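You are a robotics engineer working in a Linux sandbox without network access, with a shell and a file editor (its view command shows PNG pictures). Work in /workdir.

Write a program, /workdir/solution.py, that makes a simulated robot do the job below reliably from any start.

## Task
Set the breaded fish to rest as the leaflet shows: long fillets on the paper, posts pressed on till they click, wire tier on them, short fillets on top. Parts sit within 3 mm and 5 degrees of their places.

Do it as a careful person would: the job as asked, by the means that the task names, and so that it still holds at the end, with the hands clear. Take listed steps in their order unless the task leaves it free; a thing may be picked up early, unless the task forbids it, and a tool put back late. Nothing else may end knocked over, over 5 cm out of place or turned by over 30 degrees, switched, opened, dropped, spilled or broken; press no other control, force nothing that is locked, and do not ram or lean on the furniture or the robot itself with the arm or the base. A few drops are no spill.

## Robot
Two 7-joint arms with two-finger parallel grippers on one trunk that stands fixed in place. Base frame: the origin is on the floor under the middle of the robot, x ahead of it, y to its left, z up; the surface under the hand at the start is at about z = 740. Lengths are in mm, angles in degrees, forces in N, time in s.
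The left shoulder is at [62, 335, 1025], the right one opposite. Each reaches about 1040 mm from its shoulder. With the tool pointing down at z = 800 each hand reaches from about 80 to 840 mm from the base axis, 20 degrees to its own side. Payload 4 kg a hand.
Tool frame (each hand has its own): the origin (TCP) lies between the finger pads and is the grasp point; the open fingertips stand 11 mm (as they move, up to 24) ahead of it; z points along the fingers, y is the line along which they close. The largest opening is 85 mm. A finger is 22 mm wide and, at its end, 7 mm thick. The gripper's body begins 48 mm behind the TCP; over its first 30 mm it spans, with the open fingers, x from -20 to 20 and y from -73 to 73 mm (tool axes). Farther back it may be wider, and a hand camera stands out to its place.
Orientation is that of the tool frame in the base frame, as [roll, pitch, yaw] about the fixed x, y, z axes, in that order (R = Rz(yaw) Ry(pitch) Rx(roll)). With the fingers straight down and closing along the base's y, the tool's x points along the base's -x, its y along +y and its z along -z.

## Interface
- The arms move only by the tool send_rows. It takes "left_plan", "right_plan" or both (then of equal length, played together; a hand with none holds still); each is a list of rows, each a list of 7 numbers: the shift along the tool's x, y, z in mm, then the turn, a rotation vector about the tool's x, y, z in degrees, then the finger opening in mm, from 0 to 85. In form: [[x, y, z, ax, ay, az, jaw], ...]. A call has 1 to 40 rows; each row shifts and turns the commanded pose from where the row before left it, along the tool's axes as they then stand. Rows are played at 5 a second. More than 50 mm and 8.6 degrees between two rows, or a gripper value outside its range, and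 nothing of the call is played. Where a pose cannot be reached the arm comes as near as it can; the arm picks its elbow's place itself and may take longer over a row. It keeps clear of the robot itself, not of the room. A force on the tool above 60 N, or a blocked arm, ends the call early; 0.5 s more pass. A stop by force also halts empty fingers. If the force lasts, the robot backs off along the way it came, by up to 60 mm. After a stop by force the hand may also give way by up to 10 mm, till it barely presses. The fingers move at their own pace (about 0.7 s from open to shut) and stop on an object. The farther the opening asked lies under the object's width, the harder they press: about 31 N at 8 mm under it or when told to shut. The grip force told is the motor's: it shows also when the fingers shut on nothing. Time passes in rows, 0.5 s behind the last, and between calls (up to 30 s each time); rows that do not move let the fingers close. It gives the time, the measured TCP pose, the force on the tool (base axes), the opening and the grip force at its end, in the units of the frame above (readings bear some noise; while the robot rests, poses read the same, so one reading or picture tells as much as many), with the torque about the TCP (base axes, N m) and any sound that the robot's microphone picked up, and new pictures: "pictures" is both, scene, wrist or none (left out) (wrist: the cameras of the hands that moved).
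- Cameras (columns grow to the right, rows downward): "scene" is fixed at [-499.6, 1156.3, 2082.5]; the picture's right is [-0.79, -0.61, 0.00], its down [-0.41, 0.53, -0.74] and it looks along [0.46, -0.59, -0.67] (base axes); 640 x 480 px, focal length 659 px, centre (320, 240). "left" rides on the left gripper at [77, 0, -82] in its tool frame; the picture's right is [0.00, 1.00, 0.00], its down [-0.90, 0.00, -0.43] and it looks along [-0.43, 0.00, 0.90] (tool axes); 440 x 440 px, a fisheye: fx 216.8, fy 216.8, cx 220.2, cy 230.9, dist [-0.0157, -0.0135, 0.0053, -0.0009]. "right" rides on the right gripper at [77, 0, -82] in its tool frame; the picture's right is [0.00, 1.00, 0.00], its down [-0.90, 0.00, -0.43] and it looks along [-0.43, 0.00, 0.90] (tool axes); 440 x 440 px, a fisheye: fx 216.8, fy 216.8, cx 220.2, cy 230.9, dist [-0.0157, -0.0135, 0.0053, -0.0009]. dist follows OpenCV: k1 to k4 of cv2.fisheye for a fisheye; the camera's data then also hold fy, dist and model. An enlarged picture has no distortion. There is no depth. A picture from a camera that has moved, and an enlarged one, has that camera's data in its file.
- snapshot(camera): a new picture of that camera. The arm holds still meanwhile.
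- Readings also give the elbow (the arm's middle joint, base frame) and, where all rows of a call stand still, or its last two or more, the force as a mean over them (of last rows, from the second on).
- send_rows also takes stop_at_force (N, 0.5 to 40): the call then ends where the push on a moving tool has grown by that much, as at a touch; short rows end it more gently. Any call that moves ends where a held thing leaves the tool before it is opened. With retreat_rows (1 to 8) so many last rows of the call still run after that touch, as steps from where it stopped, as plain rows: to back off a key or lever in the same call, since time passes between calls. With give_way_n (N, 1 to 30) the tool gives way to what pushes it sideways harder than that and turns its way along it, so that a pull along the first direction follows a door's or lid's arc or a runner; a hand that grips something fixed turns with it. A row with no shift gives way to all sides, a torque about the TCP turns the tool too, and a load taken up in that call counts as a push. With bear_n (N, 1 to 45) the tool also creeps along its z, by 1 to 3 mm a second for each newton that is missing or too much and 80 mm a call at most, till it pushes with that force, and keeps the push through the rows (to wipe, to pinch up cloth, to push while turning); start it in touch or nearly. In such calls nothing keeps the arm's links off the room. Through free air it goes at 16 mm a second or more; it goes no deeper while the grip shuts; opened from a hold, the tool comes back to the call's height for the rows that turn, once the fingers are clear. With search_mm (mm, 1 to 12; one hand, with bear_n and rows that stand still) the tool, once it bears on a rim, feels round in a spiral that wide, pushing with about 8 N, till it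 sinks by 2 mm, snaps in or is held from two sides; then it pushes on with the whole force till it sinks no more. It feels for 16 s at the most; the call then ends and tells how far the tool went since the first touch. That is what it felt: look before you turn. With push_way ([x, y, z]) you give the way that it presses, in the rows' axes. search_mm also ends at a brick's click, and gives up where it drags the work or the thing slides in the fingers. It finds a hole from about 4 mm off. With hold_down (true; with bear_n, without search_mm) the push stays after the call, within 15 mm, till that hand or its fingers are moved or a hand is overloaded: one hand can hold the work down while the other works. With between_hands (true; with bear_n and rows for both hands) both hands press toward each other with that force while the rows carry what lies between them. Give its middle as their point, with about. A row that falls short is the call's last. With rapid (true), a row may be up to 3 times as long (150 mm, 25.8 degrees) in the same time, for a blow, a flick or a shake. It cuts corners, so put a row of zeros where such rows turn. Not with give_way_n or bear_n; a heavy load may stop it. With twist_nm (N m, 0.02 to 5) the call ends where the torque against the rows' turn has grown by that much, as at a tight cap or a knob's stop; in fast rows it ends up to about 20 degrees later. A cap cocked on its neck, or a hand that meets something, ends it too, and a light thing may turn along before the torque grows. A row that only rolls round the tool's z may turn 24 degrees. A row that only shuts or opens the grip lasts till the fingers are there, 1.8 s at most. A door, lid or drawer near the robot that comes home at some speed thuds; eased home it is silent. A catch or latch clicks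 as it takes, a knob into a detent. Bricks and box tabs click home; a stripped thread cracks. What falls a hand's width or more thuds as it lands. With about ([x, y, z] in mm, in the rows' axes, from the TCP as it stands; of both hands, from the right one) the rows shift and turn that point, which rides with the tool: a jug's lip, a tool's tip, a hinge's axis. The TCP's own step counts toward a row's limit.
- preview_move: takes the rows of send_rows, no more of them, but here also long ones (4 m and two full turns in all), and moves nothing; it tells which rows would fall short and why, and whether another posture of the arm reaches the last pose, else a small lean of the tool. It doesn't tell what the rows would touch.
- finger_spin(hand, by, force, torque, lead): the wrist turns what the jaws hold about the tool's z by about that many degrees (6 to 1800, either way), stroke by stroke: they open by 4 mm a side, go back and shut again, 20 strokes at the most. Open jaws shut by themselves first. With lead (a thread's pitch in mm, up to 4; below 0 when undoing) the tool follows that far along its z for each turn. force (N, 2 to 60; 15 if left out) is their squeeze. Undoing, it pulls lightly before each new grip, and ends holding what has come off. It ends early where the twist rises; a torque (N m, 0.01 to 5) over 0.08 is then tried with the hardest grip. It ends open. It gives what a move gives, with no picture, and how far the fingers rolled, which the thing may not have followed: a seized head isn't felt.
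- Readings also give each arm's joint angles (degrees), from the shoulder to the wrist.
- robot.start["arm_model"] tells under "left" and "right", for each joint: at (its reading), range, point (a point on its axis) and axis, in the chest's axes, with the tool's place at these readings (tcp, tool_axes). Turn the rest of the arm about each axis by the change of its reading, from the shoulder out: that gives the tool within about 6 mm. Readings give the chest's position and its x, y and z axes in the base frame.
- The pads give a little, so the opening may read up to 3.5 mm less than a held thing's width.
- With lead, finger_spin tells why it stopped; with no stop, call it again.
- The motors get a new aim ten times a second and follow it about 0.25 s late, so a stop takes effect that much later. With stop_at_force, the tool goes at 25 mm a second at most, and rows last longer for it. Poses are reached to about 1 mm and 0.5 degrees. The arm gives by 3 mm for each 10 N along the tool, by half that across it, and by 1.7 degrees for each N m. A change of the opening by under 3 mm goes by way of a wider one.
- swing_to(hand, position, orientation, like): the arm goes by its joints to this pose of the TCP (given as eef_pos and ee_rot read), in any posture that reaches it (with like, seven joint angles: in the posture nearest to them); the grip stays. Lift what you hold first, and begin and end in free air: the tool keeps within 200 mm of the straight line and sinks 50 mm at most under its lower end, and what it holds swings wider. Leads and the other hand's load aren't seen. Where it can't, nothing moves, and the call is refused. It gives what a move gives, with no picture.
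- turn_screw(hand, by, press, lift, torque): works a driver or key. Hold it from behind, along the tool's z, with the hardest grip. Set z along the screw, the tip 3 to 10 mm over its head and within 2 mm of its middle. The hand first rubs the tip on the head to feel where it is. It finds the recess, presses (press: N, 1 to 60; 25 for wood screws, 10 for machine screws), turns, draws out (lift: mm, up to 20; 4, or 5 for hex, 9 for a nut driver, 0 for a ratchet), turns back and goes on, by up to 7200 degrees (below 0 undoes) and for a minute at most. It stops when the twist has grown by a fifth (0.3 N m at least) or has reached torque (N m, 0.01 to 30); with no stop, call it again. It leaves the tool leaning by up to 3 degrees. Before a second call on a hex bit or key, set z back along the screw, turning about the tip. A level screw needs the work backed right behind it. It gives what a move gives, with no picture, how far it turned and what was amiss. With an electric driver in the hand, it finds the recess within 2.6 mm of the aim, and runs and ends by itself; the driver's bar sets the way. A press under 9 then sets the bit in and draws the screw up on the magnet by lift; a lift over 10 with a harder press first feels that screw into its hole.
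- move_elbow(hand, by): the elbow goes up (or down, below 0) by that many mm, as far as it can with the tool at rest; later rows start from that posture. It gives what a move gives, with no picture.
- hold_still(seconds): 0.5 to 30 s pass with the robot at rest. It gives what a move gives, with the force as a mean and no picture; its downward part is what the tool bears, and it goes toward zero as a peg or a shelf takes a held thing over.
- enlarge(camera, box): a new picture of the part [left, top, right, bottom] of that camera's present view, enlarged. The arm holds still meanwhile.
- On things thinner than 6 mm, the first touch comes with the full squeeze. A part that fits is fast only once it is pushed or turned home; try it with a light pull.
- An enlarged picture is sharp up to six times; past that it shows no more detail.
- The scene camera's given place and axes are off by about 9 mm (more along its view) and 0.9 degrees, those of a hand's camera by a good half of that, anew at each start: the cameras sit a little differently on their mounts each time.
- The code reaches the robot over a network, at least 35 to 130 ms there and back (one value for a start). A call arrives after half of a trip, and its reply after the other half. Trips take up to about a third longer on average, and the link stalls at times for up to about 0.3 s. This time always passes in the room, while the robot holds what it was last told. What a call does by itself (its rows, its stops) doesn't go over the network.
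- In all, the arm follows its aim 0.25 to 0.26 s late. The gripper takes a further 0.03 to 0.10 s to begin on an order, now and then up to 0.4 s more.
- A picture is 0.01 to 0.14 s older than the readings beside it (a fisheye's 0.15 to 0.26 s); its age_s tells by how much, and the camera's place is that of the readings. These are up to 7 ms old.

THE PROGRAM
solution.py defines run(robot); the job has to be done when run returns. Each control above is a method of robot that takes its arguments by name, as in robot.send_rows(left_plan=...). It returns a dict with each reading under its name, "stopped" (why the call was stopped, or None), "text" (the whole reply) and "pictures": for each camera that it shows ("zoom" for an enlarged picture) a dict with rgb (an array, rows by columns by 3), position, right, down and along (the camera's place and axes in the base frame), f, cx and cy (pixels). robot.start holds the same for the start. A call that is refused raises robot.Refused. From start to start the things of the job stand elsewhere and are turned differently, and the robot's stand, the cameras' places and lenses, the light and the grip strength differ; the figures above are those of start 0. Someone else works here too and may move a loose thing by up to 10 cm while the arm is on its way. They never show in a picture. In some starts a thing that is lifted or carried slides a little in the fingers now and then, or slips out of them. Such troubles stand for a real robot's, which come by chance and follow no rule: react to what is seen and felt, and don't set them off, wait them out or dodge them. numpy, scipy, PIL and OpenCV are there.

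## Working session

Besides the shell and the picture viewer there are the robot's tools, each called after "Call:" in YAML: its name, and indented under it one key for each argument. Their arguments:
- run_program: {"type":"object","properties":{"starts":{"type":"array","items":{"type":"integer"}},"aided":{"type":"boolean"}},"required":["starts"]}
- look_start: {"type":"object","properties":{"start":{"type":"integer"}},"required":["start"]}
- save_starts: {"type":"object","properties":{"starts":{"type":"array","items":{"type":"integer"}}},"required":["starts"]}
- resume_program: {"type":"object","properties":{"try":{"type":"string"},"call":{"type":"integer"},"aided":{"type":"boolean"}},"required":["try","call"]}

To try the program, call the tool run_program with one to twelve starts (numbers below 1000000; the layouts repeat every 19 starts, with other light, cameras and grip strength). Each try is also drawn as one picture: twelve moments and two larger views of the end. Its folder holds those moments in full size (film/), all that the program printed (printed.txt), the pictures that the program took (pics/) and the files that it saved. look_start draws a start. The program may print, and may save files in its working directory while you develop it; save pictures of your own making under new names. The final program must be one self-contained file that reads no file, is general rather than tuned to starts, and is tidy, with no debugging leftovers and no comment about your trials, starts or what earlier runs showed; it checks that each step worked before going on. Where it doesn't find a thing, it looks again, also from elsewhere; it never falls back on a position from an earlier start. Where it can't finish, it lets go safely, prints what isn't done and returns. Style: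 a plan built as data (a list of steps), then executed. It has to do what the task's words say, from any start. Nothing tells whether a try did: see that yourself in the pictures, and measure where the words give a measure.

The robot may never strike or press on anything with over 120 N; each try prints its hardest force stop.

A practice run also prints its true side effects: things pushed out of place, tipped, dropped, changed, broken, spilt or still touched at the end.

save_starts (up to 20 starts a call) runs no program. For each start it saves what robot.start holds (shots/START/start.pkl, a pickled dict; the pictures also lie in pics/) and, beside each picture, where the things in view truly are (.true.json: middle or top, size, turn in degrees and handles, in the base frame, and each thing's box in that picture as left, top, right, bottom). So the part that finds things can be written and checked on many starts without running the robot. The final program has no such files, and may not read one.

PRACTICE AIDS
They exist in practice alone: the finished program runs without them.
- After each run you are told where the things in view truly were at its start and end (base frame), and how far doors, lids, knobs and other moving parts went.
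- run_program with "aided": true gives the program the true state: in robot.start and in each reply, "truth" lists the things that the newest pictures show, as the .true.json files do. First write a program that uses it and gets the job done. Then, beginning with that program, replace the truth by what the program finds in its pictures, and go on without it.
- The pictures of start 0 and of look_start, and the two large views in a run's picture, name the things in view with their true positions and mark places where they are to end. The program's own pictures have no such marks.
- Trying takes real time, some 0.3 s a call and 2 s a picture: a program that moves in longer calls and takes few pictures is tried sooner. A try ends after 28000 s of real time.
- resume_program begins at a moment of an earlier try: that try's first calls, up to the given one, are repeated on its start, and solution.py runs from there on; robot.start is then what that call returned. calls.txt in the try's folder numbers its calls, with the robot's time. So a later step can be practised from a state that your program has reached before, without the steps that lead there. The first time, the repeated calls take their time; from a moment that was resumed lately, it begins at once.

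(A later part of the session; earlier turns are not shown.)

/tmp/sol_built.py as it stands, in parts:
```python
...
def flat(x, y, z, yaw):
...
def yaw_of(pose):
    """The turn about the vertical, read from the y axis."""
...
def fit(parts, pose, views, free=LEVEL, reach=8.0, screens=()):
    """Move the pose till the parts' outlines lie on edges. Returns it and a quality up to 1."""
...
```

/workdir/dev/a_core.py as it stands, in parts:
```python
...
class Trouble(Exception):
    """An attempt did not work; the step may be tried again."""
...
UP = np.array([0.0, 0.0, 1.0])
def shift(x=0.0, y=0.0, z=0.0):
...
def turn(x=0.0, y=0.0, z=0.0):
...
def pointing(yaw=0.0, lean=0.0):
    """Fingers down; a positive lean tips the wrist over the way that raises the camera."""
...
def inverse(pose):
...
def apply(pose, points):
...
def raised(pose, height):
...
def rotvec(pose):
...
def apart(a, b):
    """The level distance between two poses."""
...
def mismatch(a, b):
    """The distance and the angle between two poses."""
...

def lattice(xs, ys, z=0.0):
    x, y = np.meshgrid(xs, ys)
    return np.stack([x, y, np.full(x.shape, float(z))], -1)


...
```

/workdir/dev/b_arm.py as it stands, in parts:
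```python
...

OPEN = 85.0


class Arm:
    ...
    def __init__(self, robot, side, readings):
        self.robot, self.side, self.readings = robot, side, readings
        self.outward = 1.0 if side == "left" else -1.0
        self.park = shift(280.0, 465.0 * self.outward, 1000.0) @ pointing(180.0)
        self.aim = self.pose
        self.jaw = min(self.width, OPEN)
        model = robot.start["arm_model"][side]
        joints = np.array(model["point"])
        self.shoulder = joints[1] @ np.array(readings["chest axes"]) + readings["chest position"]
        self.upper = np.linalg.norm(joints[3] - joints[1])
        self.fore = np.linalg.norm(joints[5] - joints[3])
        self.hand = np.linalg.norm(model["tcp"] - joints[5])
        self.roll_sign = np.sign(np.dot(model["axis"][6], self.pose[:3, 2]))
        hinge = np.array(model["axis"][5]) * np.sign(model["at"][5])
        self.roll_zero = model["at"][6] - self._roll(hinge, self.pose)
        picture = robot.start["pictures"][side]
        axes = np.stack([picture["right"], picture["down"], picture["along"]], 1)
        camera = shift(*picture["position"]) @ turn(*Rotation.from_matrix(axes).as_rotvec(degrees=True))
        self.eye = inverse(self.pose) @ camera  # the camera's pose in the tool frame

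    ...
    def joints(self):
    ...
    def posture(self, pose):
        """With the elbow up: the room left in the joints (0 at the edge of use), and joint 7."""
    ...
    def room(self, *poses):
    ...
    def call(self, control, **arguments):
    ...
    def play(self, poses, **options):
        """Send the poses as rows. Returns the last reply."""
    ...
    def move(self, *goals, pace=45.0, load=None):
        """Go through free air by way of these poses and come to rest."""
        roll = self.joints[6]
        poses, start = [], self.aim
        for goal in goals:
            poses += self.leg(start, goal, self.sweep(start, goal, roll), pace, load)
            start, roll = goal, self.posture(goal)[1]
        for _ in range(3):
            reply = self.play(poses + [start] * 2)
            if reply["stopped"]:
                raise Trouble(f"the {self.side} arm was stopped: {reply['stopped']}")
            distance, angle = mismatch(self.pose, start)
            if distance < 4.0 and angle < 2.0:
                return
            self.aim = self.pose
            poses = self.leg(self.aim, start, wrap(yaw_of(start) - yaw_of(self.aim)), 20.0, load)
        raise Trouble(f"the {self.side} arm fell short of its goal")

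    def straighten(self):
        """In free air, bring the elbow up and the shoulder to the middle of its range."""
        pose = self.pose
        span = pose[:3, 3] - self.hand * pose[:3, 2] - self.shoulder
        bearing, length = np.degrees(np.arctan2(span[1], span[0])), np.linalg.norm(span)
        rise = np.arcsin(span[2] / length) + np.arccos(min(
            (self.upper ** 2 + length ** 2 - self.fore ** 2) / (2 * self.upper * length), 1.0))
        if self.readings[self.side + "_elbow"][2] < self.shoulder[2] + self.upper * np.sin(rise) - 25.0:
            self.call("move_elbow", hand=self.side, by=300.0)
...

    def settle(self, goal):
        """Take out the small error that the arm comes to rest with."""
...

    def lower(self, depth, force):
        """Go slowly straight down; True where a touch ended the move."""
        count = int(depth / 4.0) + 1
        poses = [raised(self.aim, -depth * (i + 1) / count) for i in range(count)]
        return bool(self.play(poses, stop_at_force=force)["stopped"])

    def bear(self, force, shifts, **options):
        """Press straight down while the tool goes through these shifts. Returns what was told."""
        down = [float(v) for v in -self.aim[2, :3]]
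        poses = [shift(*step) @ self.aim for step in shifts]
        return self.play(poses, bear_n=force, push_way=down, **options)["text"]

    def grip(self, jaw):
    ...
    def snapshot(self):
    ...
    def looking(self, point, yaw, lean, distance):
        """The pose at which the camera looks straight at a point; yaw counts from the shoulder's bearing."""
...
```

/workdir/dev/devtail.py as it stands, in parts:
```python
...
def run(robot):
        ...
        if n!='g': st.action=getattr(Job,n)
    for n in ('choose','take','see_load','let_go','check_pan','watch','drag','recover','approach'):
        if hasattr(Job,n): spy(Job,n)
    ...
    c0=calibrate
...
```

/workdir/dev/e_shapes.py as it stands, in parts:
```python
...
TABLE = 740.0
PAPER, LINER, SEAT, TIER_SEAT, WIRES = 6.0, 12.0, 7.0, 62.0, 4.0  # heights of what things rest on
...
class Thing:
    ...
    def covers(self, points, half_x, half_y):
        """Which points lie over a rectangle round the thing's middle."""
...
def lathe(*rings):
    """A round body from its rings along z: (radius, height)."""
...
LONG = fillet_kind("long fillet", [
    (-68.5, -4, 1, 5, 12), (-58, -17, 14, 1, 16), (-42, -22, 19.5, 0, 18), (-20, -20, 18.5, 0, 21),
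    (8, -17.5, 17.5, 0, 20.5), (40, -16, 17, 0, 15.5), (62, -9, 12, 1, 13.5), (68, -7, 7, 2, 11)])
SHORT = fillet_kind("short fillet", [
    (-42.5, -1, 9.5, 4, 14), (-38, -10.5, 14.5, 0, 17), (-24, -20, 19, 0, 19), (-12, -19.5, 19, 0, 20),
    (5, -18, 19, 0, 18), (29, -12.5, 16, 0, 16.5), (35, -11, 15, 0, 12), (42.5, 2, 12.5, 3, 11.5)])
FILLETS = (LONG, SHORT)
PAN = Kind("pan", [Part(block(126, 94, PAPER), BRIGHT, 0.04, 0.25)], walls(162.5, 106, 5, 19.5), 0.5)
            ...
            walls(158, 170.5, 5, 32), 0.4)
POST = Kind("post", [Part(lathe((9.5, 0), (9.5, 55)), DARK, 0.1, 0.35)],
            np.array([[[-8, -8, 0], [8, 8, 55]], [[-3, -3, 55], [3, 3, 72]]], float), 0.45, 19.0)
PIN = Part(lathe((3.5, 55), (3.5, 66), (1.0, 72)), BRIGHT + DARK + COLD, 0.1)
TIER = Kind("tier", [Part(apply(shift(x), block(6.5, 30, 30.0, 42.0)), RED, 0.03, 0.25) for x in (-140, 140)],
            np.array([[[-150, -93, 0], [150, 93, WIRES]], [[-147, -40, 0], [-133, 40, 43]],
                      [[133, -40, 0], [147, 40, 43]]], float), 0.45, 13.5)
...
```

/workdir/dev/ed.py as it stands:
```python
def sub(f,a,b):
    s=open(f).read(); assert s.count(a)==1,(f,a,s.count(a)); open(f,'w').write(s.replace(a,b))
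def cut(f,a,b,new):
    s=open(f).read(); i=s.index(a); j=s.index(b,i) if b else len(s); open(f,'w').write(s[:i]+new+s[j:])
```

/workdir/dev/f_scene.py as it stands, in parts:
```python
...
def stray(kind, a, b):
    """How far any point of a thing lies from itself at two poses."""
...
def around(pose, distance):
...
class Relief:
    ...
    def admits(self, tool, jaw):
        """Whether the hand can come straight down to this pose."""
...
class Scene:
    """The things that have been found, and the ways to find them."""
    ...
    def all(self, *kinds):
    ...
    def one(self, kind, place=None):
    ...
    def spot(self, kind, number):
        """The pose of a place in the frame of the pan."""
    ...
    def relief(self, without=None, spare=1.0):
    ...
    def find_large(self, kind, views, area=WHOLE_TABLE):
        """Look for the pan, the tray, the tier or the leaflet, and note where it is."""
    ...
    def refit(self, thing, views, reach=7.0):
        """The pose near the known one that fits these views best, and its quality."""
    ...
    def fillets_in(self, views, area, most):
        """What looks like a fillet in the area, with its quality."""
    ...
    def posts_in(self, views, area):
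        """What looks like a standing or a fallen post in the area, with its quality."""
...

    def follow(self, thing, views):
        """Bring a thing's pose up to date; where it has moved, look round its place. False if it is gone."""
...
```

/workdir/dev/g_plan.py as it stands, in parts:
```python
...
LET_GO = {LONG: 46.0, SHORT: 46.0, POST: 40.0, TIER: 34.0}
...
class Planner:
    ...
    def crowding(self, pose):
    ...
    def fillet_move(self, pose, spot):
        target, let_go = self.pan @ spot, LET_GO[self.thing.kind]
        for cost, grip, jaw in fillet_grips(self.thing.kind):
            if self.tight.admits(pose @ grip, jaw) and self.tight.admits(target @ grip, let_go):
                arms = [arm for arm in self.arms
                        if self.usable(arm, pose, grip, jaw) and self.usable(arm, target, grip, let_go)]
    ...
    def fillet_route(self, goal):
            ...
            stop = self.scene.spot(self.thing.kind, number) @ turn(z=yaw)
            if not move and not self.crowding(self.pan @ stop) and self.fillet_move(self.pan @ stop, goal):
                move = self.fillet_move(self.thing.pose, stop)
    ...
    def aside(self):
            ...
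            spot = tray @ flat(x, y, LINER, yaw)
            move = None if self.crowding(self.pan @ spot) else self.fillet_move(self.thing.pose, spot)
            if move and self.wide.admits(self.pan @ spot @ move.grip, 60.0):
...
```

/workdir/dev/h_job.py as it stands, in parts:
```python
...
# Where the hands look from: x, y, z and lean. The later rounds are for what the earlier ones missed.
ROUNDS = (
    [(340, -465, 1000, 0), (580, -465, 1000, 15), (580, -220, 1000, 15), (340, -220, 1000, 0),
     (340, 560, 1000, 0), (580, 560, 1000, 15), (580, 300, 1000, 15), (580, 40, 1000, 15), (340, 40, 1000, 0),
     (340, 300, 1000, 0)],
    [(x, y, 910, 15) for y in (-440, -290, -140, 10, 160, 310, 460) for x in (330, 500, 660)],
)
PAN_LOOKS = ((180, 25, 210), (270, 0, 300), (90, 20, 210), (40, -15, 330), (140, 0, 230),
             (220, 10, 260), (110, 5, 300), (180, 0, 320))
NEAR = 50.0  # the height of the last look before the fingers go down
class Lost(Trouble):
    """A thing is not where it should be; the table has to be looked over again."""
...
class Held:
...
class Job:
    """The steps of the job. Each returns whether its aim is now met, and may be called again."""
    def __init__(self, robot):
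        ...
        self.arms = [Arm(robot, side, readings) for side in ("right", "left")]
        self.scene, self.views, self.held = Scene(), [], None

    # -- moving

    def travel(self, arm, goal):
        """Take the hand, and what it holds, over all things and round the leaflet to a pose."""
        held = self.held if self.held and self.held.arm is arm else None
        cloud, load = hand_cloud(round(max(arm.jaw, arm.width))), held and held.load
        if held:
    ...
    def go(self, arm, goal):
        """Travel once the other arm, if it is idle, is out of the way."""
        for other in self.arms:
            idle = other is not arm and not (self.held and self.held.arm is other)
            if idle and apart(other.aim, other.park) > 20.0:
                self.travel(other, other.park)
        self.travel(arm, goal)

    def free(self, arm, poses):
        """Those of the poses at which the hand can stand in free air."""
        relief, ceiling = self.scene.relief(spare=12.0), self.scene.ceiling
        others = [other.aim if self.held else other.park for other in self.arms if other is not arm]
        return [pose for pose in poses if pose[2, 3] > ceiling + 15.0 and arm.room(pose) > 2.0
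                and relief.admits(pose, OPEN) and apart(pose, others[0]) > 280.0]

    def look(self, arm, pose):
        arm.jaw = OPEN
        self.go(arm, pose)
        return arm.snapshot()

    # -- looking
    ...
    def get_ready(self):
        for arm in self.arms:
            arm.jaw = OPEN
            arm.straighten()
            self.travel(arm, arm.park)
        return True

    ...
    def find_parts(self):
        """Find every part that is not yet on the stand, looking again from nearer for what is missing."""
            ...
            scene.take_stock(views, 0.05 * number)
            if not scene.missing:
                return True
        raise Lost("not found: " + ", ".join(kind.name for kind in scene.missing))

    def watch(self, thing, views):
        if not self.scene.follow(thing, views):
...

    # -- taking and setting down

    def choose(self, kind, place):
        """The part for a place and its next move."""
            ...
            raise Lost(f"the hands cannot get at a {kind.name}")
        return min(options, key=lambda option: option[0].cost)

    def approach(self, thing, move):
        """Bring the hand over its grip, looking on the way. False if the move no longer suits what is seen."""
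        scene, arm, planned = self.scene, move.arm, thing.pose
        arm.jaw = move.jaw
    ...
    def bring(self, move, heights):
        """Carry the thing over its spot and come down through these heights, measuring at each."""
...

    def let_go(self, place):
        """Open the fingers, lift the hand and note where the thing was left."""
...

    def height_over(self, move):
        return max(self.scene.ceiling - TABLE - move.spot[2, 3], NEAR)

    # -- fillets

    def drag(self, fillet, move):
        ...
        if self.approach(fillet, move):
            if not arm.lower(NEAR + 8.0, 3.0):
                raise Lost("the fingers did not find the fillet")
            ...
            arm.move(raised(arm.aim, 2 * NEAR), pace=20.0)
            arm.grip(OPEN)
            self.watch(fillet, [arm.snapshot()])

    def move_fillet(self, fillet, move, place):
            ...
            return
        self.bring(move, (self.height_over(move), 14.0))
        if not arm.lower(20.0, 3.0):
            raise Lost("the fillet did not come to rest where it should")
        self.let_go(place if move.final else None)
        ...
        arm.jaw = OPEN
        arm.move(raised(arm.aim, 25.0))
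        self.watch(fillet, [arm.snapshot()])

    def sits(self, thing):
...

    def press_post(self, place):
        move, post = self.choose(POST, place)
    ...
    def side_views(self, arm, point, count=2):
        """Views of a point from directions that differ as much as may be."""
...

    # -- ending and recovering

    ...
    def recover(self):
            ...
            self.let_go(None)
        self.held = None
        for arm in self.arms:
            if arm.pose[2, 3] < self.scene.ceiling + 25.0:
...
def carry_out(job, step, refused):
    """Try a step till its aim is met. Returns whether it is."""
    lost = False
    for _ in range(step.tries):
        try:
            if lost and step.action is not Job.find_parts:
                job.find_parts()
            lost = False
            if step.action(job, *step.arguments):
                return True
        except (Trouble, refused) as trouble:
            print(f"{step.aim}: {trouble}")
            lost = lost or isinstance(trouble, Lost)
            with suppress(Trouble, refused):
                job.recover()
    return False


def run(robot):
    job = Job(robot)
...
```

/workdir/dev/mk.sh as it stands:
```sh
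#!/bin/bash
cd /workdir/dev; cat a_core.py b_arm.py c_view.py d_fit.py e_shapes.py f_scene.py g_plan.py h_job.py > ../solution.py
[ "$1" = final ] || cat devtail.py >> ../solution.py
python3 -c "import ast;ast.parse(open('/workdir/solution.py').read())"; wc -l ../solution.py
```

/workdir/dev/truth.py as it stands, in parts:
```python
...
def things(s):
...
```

View /workdir/my/a.png

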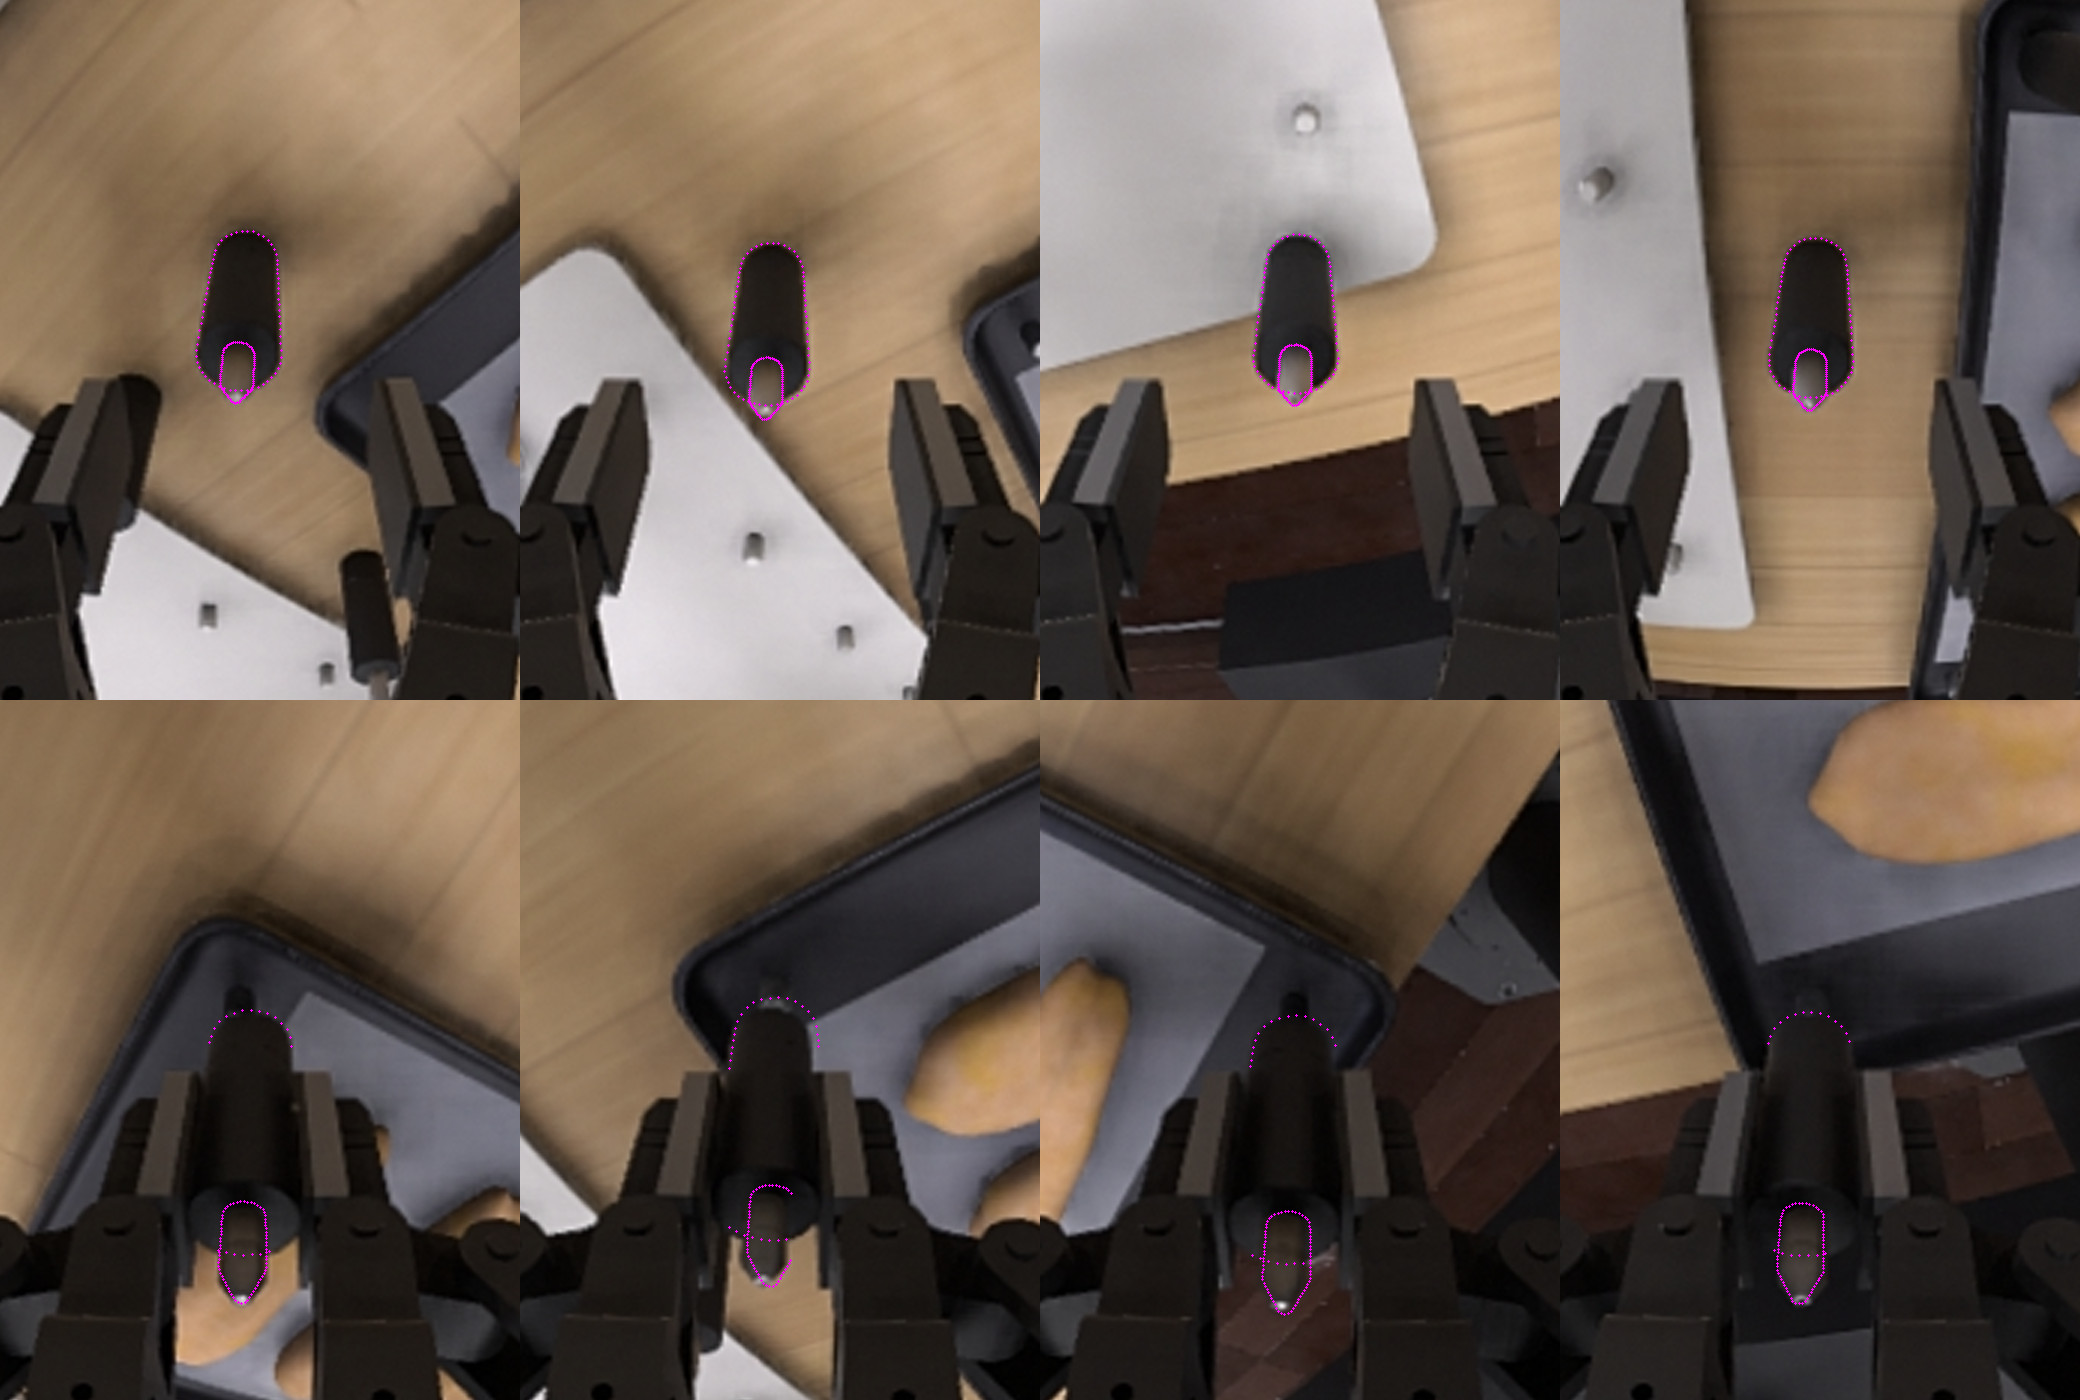

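```bash
cd /workdir/dev && cp -r /workdir/dev /tmp/dev_bak_011 && cat > /tmp/e1.py <<'E'
import sys; sys.path.insert(0,'/workdir/dev')
from ed import *
B='b_arm.py'
sub(B,'''        self.park = shift(280.0, 465.0 * self.outward, 1000.0) @ pointing(180.0)
''','''        self.park = shift(*PARKS[side]) @ pointing(180.0)
''')
sub(B,'''OPEN = 85.0
''','''OPEN = 85.0
PARKS = {"left": (310.0, 590.0, 940.0), "right": (385.0, -470.0, 940.0)}  # clear of the pan, the upper arm not upright
''')
sub(B,'''            if distance < 4.0 and angle < 2.0:
                return
''','''            if distance < 4.0 and angle < 2.0:
                self.aim = towards(self.aim, self.aim, self.pose, 0.5)
                return
''')
cut(B,'        if self.readings[self.side + "_elbow"][2]','            like = ','''        if abs(self.joints[2]) > 30.0:
            self.call("move_elbow", hand=self.side, by=300.0)
        if abs(self.joints[2]) > 60.0:
''')
cut(B,'    def settle(','    def lower(','''    def ease(self, goal, heights):
        """Come down through heights over a pose, each time taking out the error that the arm rests with."""
        for height in heights:
            step = towards(self.aim, self.pose, goal, 0.5)
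            step[:3, 3] = self.aim[:3, 3] + (raised(goal, height) - self.pose)[:3, 3]
            count = int(mismatch(self.aim, step)[0] / 8.0) + 1
            poses = [towards(self.aim, self.aim, step, (i + 1) / count) for i in range(count)]
            if self.play(poses + [step])["stopped"]:
                raise Trouble(f"the {self.side} hand was stopped on its way down")

''')
cut(B,'    def lower(','    def bear(','''    def lower(self, depth, force):
        """Go slowly straight down, or up where the depth is negative, till the push has grown by the force."""
        count = int(abs(depth) / 4.0) + 1
        return self.play([raised(self.aim, -depth * (i + 1) / count) for i in range(count)], stop_at_force=force)

''')
sub(B,'''these shifts. Returns what was told."""''','''these shifts."""''')
sub(B,'''push_way=down, **options)["text"]''','''push_way=down, **options)''')
A='a_core.py'
sub(A,'''def lattice(''','''def towards(pose, a, b, share):
    """The pose shifted and turned by a share of what leads from pose a to pose b."""
    moved = turn(*(share * rotvec(b @ inverse(a)))) @ pose
    moved[:3, 3] = pose[:3, 3] + share * (b - a)[:3, 3]
    return moved


def lattice(''')
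sub('e_shapes.py','lathe((9.5, 0), (9.5, 55))','lathe((9.5, 1.5), (9.5, 56))')
F='f_scene.py'
cut(F,'    def follow(',None,'''    def confirm(self, thing, views):
        """Bring a thing's pose up to date where it is plainly seen near its known place."""
        pose, quality = (self.either_way if thing.kind in FILLETS else self.refit)(thing, views)
        if quality > thing.kind.sure + 0.05:
            thing.pose = pose
        return quality > thing.kind.sure + 0.05

    def follow(self, thing, views):
        """Look for a thing at and round its known place. False if it is gone."""
        kind, area = thing.kind, around(thing.pose, 190.0)
        if self.confirm(thing, views):
            return True
        if kind in (PAN, TIER):
            return bool(self.find_large(kind, views, around(thing.pose, 330.0)))
        others = [other for other in self.all(LONG, SHORT, POST) if other is not thing]
        found = self.fillets_in(views, area, 10) if kind in FILLETS else self.posts_in(views, area)
        fits = [(new.pose, quality) for new, quality in found if new.kind is kind and not any(map(new.overlaps, others))]
        pose, quality = max(fits + [self.refit(thing, views)], key=lambda each: each[1])
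        if quality > kind.sure - 0.05:
            thing.pose = pose
        return quality > kind.sure - 0.05

    def move_stand(self, pose):
        """Note a new pose of the pan, and so of all that has been set on it."""
        change = pose @ inverse(self.one(PAN).pose)
        for thing in self.things:
            if thing.kind is PAN or thing.place is not None:
                thing.pose = change @ thing.pose


''')
G='g_plan.py'
sub(G,'''        target, let_go = self.pan @ spot, LET_GO[self.thing.kind]
''','''        target, let_go = self.pan @ spot, LET_GO[self.thing.kind]
        if self.crowding(target):
            return None
''')
sub(G,'''if not move and not self.crowding(self.pan @ stop) and self.fillet_move''','''if not move and self.fillet_move''')
sub(G,'''move = None if self.crowding(self.pan @ spot) else self.fillet_move(self.thing.pose, spot)''','''move = self.fillet_move(self.thing.pose, spot)''')
H='h_job.py'
cut(H,'ROUNDS = (','PAN_LOOKS','''ROUNDS = (
    [(385, -470, 960, 0), (580, -465, 1000, 15), (580, -220, 1000, 15), (385, -220, 960, 0),
     (330, 570, 960, 0), (580, 560, 1000, 15), (580, 300, 1000, 15), (580, 40, 1000, 15), (350, 40, 960, 0),
     (400, 300, 950, 0)],
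    [(x, y, 910, 15) for y in (-440, -290, -140, 10, 160, 310, 460) for x in (400, 530, 660)],
)
''')
sub(H,'''        self.scene, self.views, self.held = Scene(), [], None
''','''        self.scene, self.views, self.held = Scene(), [], None
        self.lost = False  # whether the table has to be looked over again
''')
sub(H,'''                self.travel(other, other.park)
        self.travel(arm, goal)
''','''                self.park(other)
        self.travel(arm, goal)

    def park(self, arm):
        self.travel(arm, arm.park)
        arm.straighten()
''')
sub(H,'''            arm.jaw = OPEN
            arm.straighten()
            self.travel(arm, arm.park)
''','''            arm.jaw = OPEN
            arm.straighten()
            self.park(arm)
''')
sub(H,'''            if not scene.missing:
                return True
''','''            if not scene.missing:
                self.lost = False
                return True
''')
cut(H,'    def watch(','    # -- taking','''    def side_views(self, arm, point, distances=(280, 340)):
        """Two views of a point from directions well apart."""
        looks = itertools.product(range(0, 360, 30), (-15, 10, 35, 55), distances)
        poses = self.free(arm, [arm.looking(point, *look) for look in looks])
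        if len(poses) < 2:
            raise Trouble("there is no place to look from")
        sights = np.array([(pose @ arm.eye)[:3, 2] for pose in poses])
        rolls = np.array([arm.posture(pose)[1] for pose in poses])
        effort = 3.0 * np.abs(sights @ sights.T - 0.7) + sights[:, 2] + sights[:, None, 2]
        effort += (np.abs(rolls - arm.joints[6])[:, None] + np.abs(rolls - rolls[:, None])) / 900.0
        return [self.look(arm, poses[index]) for index in np.unravel_index(effort.argmin(), effort.shape)]

    def watch(self, thing, arm):
        """Bring a thing's pose up to date, from where the hand is or else from higher up. Returns the views."""
        views = [arm.snapshot()]
        if not self.scene.confirm(thing, views):
            views = self.side_views(arm, thing.pose[:3, 3])
            if not self.scene.follow(thing, views):
                self.scene.things.remove(thing)
                raise Lost(f"a {thing.kind.name} is not where it was")
        return views

    def check_pan(self, arm, view):
        """See that the pan stands where it stood; if not, measure it anew."""
        scene, pan = self.scene, self.scene.one(PAN)
        pose, quality = scene.refit(pan, [view], 4.0)
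        if quality > PAN.sure and stray(PAN, pose, pan.pose) < 3.0:
            return scene.move_stand(towards(pan.pose, pan.pose, pose, 0.35))
        known = pan.pose
        scene.follow(pan, self.side_views(arm, apply(known, PAPER * UP)))
        pose, pan.pose = pan.pose, known
        scene.move_stand(pose)

''')
sub(H,'''        arm.jaw = OPEN
        self.go(arm, pose)
        return arm.snapshot()
''','''        if not self.holds(arm):
            arm.jaw = OPEN
        self.go(arm, pose)
        return arm.snapshot()
''')
sub(H,'''    # -- moving

''','''    # -- moving

    def holds(self, arm):
        return self.held if self.held and self.held.arm is arm else None

''')
sub(H,'''held = self.held if self.held and self.held.arm is arm else None
        cloud''','''held = self.holds(arm)
        cloud''')
sub(H,'''            idle = other is not arm and not (self.held and self.held.arm is other)
            if idle and apart''','''            if other is not arm and not self.holds(other) and apart''')
sub(H,'''others = [other.aim if self.held else other.park for other in self.arms if other is not arm]
        return [pose for pose in poses if pose[2, 3] > ceiling + 15.0 and arm.room(pose) > 2.0
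                and relief.admits(pose, OPEN) and apart(pose, others[0]) > 280.0]''','''other = next(each.aim if self.holds(each) else each.park for each in self.arms if each is not arm)
        lowest = ceiling + (55.0 if self.holds(arm) else 15.0)
        return [pose for pose in poses if pose[2, 3] > lowest and arm.room(pose) > 2.0
                and apart(pose, other) > 280.0 and relief.admits(pose, OPEN)]''')
sub(H,'''        return min(options, key=lambda option: option[0].cost)

    def approach''','''        return min(options, key=lambda each: each[0].cost - 30.0 * scene.one(PAN).covers(each[1].pose[:3, 3], 175, 120))

    def approach''')
cut(H,'        scene, arm, planned = ','    def let_go(','''        scene, arm, planned, views = self.scene, move.arm, thing.pose, []
        for height in (max(scene.ceiling - planned[2, 3], NEAR) + 20.0, NEAR):
            arm.jaw = move.jaw
            self.go(arm, raised(thing.pose @ move.grip, height))
            views += self.watch(thing, arm)
            distance, angle = mismatch(planned, thing.pose)
            if distance > 8.0 or angle > 10.0 or not scene.relief(thing, 0.0).admits(thing.pose @ move.grip, move.jaw):
                return False
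        if thing.kind not in FILLETS:
            scene.confirm(thing, views)
        if len(views) > 2:
            arm.jaw = move.jaw
            self.go(arm, raised(thing.pose @ move.grip, NEAR))
        arm.ease(thing.pose @ move.grip, (40.0, 32.0))
        return True

    def take(self, thing, move):
        """Grip the thing and lift it. False if the move has to be planned anew."""
        arm, kind = move.arm, thing.kind
        if not self.approach(thing, move):
            return False
        tool = thing.pose @ move.grip
        if arm.lower(arm.pose[2, 3] - tool[2, 3], 5.0)["stopped"]:
            arm.move(raised(arm.aim, 3.5))
        arm.grip(max(kind.width - 16.0, 0.0))
        if abs(arm.width - kind.width) > 6.0:
            raise Lost(f"the fingers did not close on a {kind.name}")
        self.scene.things.remove(thing)
        self.held = Held(arm, thing, inverse(arm.pose) @ thing.pose)
        if kind is POST:
            self.held.load[1, 3] = 0.0
        arm.move(raised(arm.aim, 25.0), pace=10.0)
        return True

    def see_load(self, views):
        """Measure how the thing lies in the fingers."""
        arm, kind, load = self.held.arm, self.held.thing.kind, self.held.load
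        if arm.width < kind.width - 7.0:
            raise Lost(f"a {kind.name} slipped out of the fingers")
        if kind is POST:
            parts = [replace(part, points=apply(load, part.points)) for part in (*kind.parts, PIN)]
            tool, quality = fit(parts, arm.pose, views, (0, 2), 6.0)
            pose = tool @ load
        else:
            pose, quality = self.scene.refit(Thing(kind, arm.pose @ load), views, 8.0)
        if quality > kind.sure:
            self.held.load = inverse(arm.pose) @ pose

    def carry(self, spot, height):
        """Bring the load to a height over a spot on the pan."""
        self.go(self.held.arm, raised(self.over(spot), height))

    def over(self, spot):
        """The tool's pose that puts the load on a spot on the pan."""
        return self.scene.one(PAN).pose @ spot @ inverse(self.held.load)

    def show(self, spot):
        """Hold the load high over a spot, and measure both it and the pan."""
        self.carry(spot, max(self.scene.ceiling - TABLE - spot[2, 3], NEAR))
        view = self.held.arm.snapshot()
        self.see_load([view])
        self.check_pan(self.held.arm, view)

''')
cut(H,'    def height_over(','    # -- fillets','')
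sub(H,'if not arm.lower(NEAR + 8.0, 3.0):','if not arm.lower(40.0, 3.0)["stopped"]:')
sub(H,'''            arm.grip(OPEN)
            self.watch(fillet, [arm.snapshot()])''','''            arm.grip(OPEN)
            self.watch(fillet, arm)''')
sub(H,'''        self.bring(move, (self.height_over(move), 14.0))
        if not arm.lower(20.0, 3.0):
''','''        self.show(move.spot)
        self.carry(move.spot, 20.0)
        self.see_load([arm.snapshot()])
        arm.ease(self.over(move.spot), (13.0, 8.0, 4.0))
        if not arm.lower(12.0, 3.0)["stopped"]:
''')
sub(H,'''        arm.move(raised(arm.aim, 25.0))
        self.watch(fillet, [arm.snapshot()])
''','''        arm.move(raised(arm.aim, 25.0))
        self.watch(fillet, arm)
''')
cut(H,'    def press_post(','    # -- ending','''    def push_home(self, stud):
        """Lower the held post on its stud and press. True once it has clicked, or holds against a light pull."""
        arm, seat = self.held.arm, self.over(stud)
        self.carry(stud, 32.0)
        arm.ease(seat, (26.0, 21.0, 18.0))
        told = arm.lower(24.0, 4.0)["text"]
        if arm.pose[2, 3] > seat[2, 3] + 6.0:
            told += arm.bear(12.0, np.zeros((5, 3)), search_mm=6.0)["text"]
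        for force in (18.0, 28.0):
            if "snap" not in told and arm.pose[2, 3] < seat[2, 3] + 6.0:
                told += arm.bear(force, np.zeros((4, 3)))["text"]
        return "snap" in told or bool(arm.lower(-6.0, 2.5)["stopped"])

    def press_post(self, place):
        move, post = self.choose(POST, place)
        if not self.take(post, move):
            return False
        for _ in range(3):
            self.show(shift(*(-0.8 * move.spot[:2, 3])) @ move.spot)
            if self.push_home(move.spot):
                self.let_go(place)
                post.pose = self.scene.one(PAN).pose @ move.spot
                return True
        raise Trouble("a post did not click")

    # -- the tier

    def seat_tier(self):
        move, tier = self.choose(TIER, 0)
        arm, pan = move.arm, self.scene.one(PAN)
        other = next(each for each in self.arms if each is not arm)
        if not self.take(tier, move):
            return False
        handle, far = (np.array([side * np.sign(move.grip[0, 3]) * 140.0, 0.0, 36.0]) for side in (1, -1))
        self.held.load = self.held.load @ shift(*handle) @ turn(y=3.0 * np.sign(far[0])) @ shift(*-handle)
        for height in (NEAR, 32.0):
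            self.carry(move.spot, height)
            views = self.side_views(other, apply(arm.pose @ self.held.load, far), (200, 280))
            self.see_load(views + [arm.snapshot()])
        self.carry(move.spot, 32.0)
        arm.ease(self.over(move.spot), (28.0, 25.0, 22.0))
        arm.lower(30.0, 6.0)
        self.let_go(0)
        seat = pan.pose @ move.spot
        tier.pose = seat
        views = [view for each, end in ((other, far), (arm, handle)) for view in self.side_views(each, apply(seat, end))]
        self.scene.follow(tier, views)
        distance, angle = mismatch(tier.pose, seat)
        return distance < 3.5 and angle < 1.5

''')
sub(H,'''        for arm in self.arms:
            self.travel(arm, arm.park)
        return True

    def recover''','''        for arm in self.arms:
            self.park(arm)
        return True

    def recover''')
sub(H,'''        self.held = None
        for arm in self.arms:''','''        self.lost, self.held = self.lost or bool(self.held), None
        for arm in self.arms:''')
cut(H,'    lost = False\n    for _ in range(step.tries)','def run(','''    for _ in range(step.tries):
        try:
            if job.lost and step.action is not Job.find_parts:
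                job.find_parts()
            if step.action(job, *step.arguments):
                return True
        except (Trouble, refused) as trouble:
            print(f"{step.aim}: {trouble}")
            job.lost |= isinstance(trouble, Lost)
            with suppress(Trouble, refused):
                job.recover()
    return False


''')
sub('devtail.py',"'recover','approach')","'recover','approach','push_home','side_views')")
E
python3 /tmp/e1.py && ./mk.sh && export OMP_NUM_THREADS=1 OPENBLAS_NUM_THREADS=1 && timeout 500 python3 t_plan.py
```

```text
1533 ../solution.py
0 r r r D[1, -25]r | l r r l12 | l swing 11 | r r D[2, 25]r D[13, 21]r | 8
1 l26 r14 r14 rj47a-13 | l l r12 l22 | l swing -106 | l l r14 r | 3
2 r r D[-6, -24]r D[-22, 12]r | l r l r | l swing 41 | r r r NONE | 6
3 r r r r | l l r r | l swing -82 | l r rj52 D[-14, -21]r | 3
4 r14a-17 r14 r rj47 | l l l12 l12 | l swing -8 | l l r r | 3
5 r r r r | l r l l | l swing -85 | r r r D[11, 22]r | 3
6 r14 r r ra9 | l l l l | l swing 20 | l r r r | 2
7 r14 r r rj47a21 | l r l12 l | l swing 18 | l r r r | 2
8 l14 l14a24 r14 r14j47 | l l r12 l | l swing -90 | l l l r14j52 | 4
9 r14 r14 r rj47 | l l r l | l swing 88 | l lj52 r r | 2
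10 r14 r r r | l r r22 l | l swing -85 | r14 r rj47 r14a9 | 2
11 r r r D[21, 13]r | l r r l12j34 | l swing 87 | r r r r | 3
12 r r rj52 ra-25 | l l r l | l swing -62 | r r D[-4, -25]r D[3, 25]r | 4
13 r r r r | l l l l | l swing 34 | r r r r | 1
14 l14 ra9 r D[-9, -23]r | r22 l l l | l swing 6 | l14 r14 r D[-1, -25]r | 5
15 la-13 r14 ra-13 rj47 | l l l l | l swing -61 | l14a-20 r14a8 r14j47a8 D[23, -11]r | 5
16 r r r r | l l l l | l swing 13 | r r r D[-8, -24]r | 3
17 r r r ra-13 | r55 r r12 l | l swing -62 | r r r D[16, 19]r | 4
18 la-13 r r r | l l r r | l swing 48 | l r r r | 2
```

```bash
cd /workdir/dev && python3 - <<'E'
from ed import *
sub('h_job.py','''        distance, angle = mismatch(tier.pose, seat)
''','''        distance, angle = mismatch(tier.pose, seat)
        tier.pose = flat(*tier.pose[:2, 3], seat[2, 3], yaw_of(tier.pose))
''')
E
./mk.sh
```

```text
1534 ../solution.py
```

Call:
run_program:
  starts: [51,38]
  aided: true

```text
start 51: the program ran to its end; ended at 744 s after 388 calls; force stops 0; side effects: none; picture: runs/012_start51/film.png
truly, at the start (base frame, mm): lined resting pan middle [458.0, 140.0, 750.0], turned -180.0 degrees; upper wire tier middle [577.0, 554.0, 769.0], turned 146.0 degrees; long breaded fillet middle [576.0, -148.0, 762.0], turned -87.0 degrees; long breaded fillet middle [615.0, -36.0, 750.0], turned -100.0 degrees; long breaded fillet middle [576.0, -284.0, 762.0], turned -92.0 degrees; long breaded fillet middle [568.0, -352.0, 762.0], turned 93.0 degrees; short breaded fillet middle [429.0, -148.0, 762.0], turned -87.0 degrees; short breaded fillet middle [421.0, -216.0, 762.0], turned 88.0 degrees; short breaded fillet middle [429.0, -284.0, 762.0], turned -92.0 degrees; short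 breaded fillet middle [410.0, -359.0, 762.0], turned -125.0 degrees; rack post middle [535.0, 288.0, 776.0], turned -126.0 degrees; rack post middle [663.0, 225.0, 776.0], turned -175.0 degrees; rack post middle [376.0, 358.0, 784.0], turned 1.0 degrees; rack post middle [655.0, 287.0, 776.0], turned -53.0 degrees; black dredging tray middle [510.0, -250.0, 756.0], turned -90.0 degrees; white drying board middle [526.0, 459.0, 750.0], turned -89.0 degrees
truly, at the end (base frame, mm): lined resting pan middle [459.0, 140.0, 750.0], turned -180.0 degrees; upper wire tier middle [583.0, 558.0, 769.0], turned 143.0 degrees; long breaded fillet middle [429.0, 141.0, 757.0], turned -180.0 degrees; long breaded fillet middle [369.0, 138.0, 757.0], turned 179.0 degrees; long breaded fillet middle [489.0, 141.0, 757.0], turned 180.0 degrees; short breaded fillet middle [429.0, -148.0, 762.0], turned -87.0 degrees; short breaded fillet middle [421.0, -216.0, 762.0], turned 88.0 degrees; short breaded fillet middle [429.0, -284.0, 762.0], turned -92.0 degrees; short breaded fillet middle [410.0, -359.0, 762.0], turned -125.0 degrees; rack post middle [318.0, 222.0, 783.0], turned -140.0 degrees; rack post middle [599.0, 58.0, 783.0], turned 170.0 degrees; rack post middle [319.0, 56.0, 783.0], turned -43.0 degrees; black dredging tray middle [510.0, -250.0, 756.0], turned -90.0 degrees; white drying board middle [526.0, 459.0, 750.0], turned -89.0 degrees
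set the wire tier on the posts: the right arm fell short of its goal
set the wire tier on the posts: the right arm fell short of its goal
set the wire tier on the posts: the right arm fell short of its goal
set the wire tier on the posts: the right arm fell short of its goal
set the wire tier on the posts: the right arm fell short of its goal
set the wire tier on the posts: the right arm fell short of its goal
set the wire tier on the posts: the right arm fell short of its goal
set the wire tier on the posts: the right arm fell short of its goal
Not done: set the wire tier on the posts; lay short fillet 1 on the tier; lay short fillet 2 on the tier; lay short fillet 3 on the tier; lay short fillet 4 on the tier
calls 389 pics 71 t 743.7 cpu 25

start 38: the program ran to its end; ended at 1080 s after 531 calls; force stops 0; side effects: none; picture: runs/012_start38/film.png
truly, at the start (base frame, mm): lined resting pan middle [465.0, 55.0, 750.0], turned -90.0 degrees; upper wire tier middle [440.0, 467.0, 769.0], turned 79.0 degrees; long breaded fillet middle [526.0, -198.0, 762.0], turned -87.0 degrees; long breaded fillet middle [518.0, -266.0, 762.0], turned 88.0 degrees; long breaded fillet middle [549.0, -483.0, 750.0], turned 77.0 degrees; long breaded fillet middle [506.0, -366.0, 762.0], turned 91.0 degrees; short breaded fillet middle [298.0, -116.0, 750.0], turned -64.0 degrees; short breaded fillet middle [371.0, -266.0, 762.0], turned 88.0 degrees; short breaded fillet middle [379.0, -334.0, 762.0], turned -92.0 degrees; short breaded fillet middle [355.0, -422.0, 762.0], turned 103.0 degrees; rack post middle [264.0, 334.0, 776.0], turned -131.0 degrees; rack post middle [282.0, -51.0, 776.0], turned 117.0 degrees; rack post middle [333.0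, 161.0, 776.0], turned -170.0 degrees; rack post middle [611.0, 199.0, 776.0], turned -102.0 degrees; black dredging tray middle [460.0, -300.0, 756.0], turned -90.0 degrees; resting stand leaflet middle [805.0, 139.0, 873.0], turned -80.0 degrees
truly, at the end (base frame, mm): lined resting pan middle [465.0, 55.0, 750.0], turned -90.0 degrees; upper wire tier middle [440.0, 467.0, 769.0], turned 79.0 degrees; long breaded fillet middle [464.0, 147.0, 757.0], turned -91.0 degrees; long breaded fillet middle [465.0, 85.0, 757.0], turned -91.0 degrees; long breaded fillet middle [466.0, -35.0, 757.0], turned -91.0 degrees; long breaded fillet middle [465.0, 25.0, 757.0], turned -91.0 degrees; short breaded fillet middle [298.0, -116.0, 750.0], turned -64.0 degrees; short breaded fillet middle [371.0, -266.0, 762.0], turned 88.0 degrees; short breaded fillet middle [379.0, -334.0, 762.0], turned -92.0 degrees; short breaded fillet middle [355.0, -422.0, 762.0], turned 103.0 degrees; rack post middle [548.0, -85.0, 783.0], turned -117.0 degrees; rack post middle [382.0, -85.0, 783.0], turned 103.0 degrees; rack post middle [382.0, 195.0, 783.0], turned -170.0 degrees; rack post middle [548.0, 195.0, 783.0], turned -102.0 degrees; black dredging tray middle [460.0, -300.0, 756.0], turned -90.0 degrees; white drying board middle [465.0, 384.0, 750.0], turned -87.0 degrees
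press post 4 on till it clicks: the hands cannot get at a post
press post 4 on till it clicks: a post is not where it was
press post 4 on till it clicks: a post is not where it was
set the wire tier on the posts: the fingers did not close on a tier
set the wire tier on the posts: the fingers did not close on a tier
set the wire tier on the posts: the fingers did not close on a tier
set the wire tier on the posts: the fingers did not close on a tier
Not done: set the wire tier on the posts; lay short fillet 1 on the tier; lay short fillet 2 on the tier; lay short fillet 3 on the tier; lay short fillet 4 on the tier
calls 532 pics 180 t 1080.0 cpu 115
```

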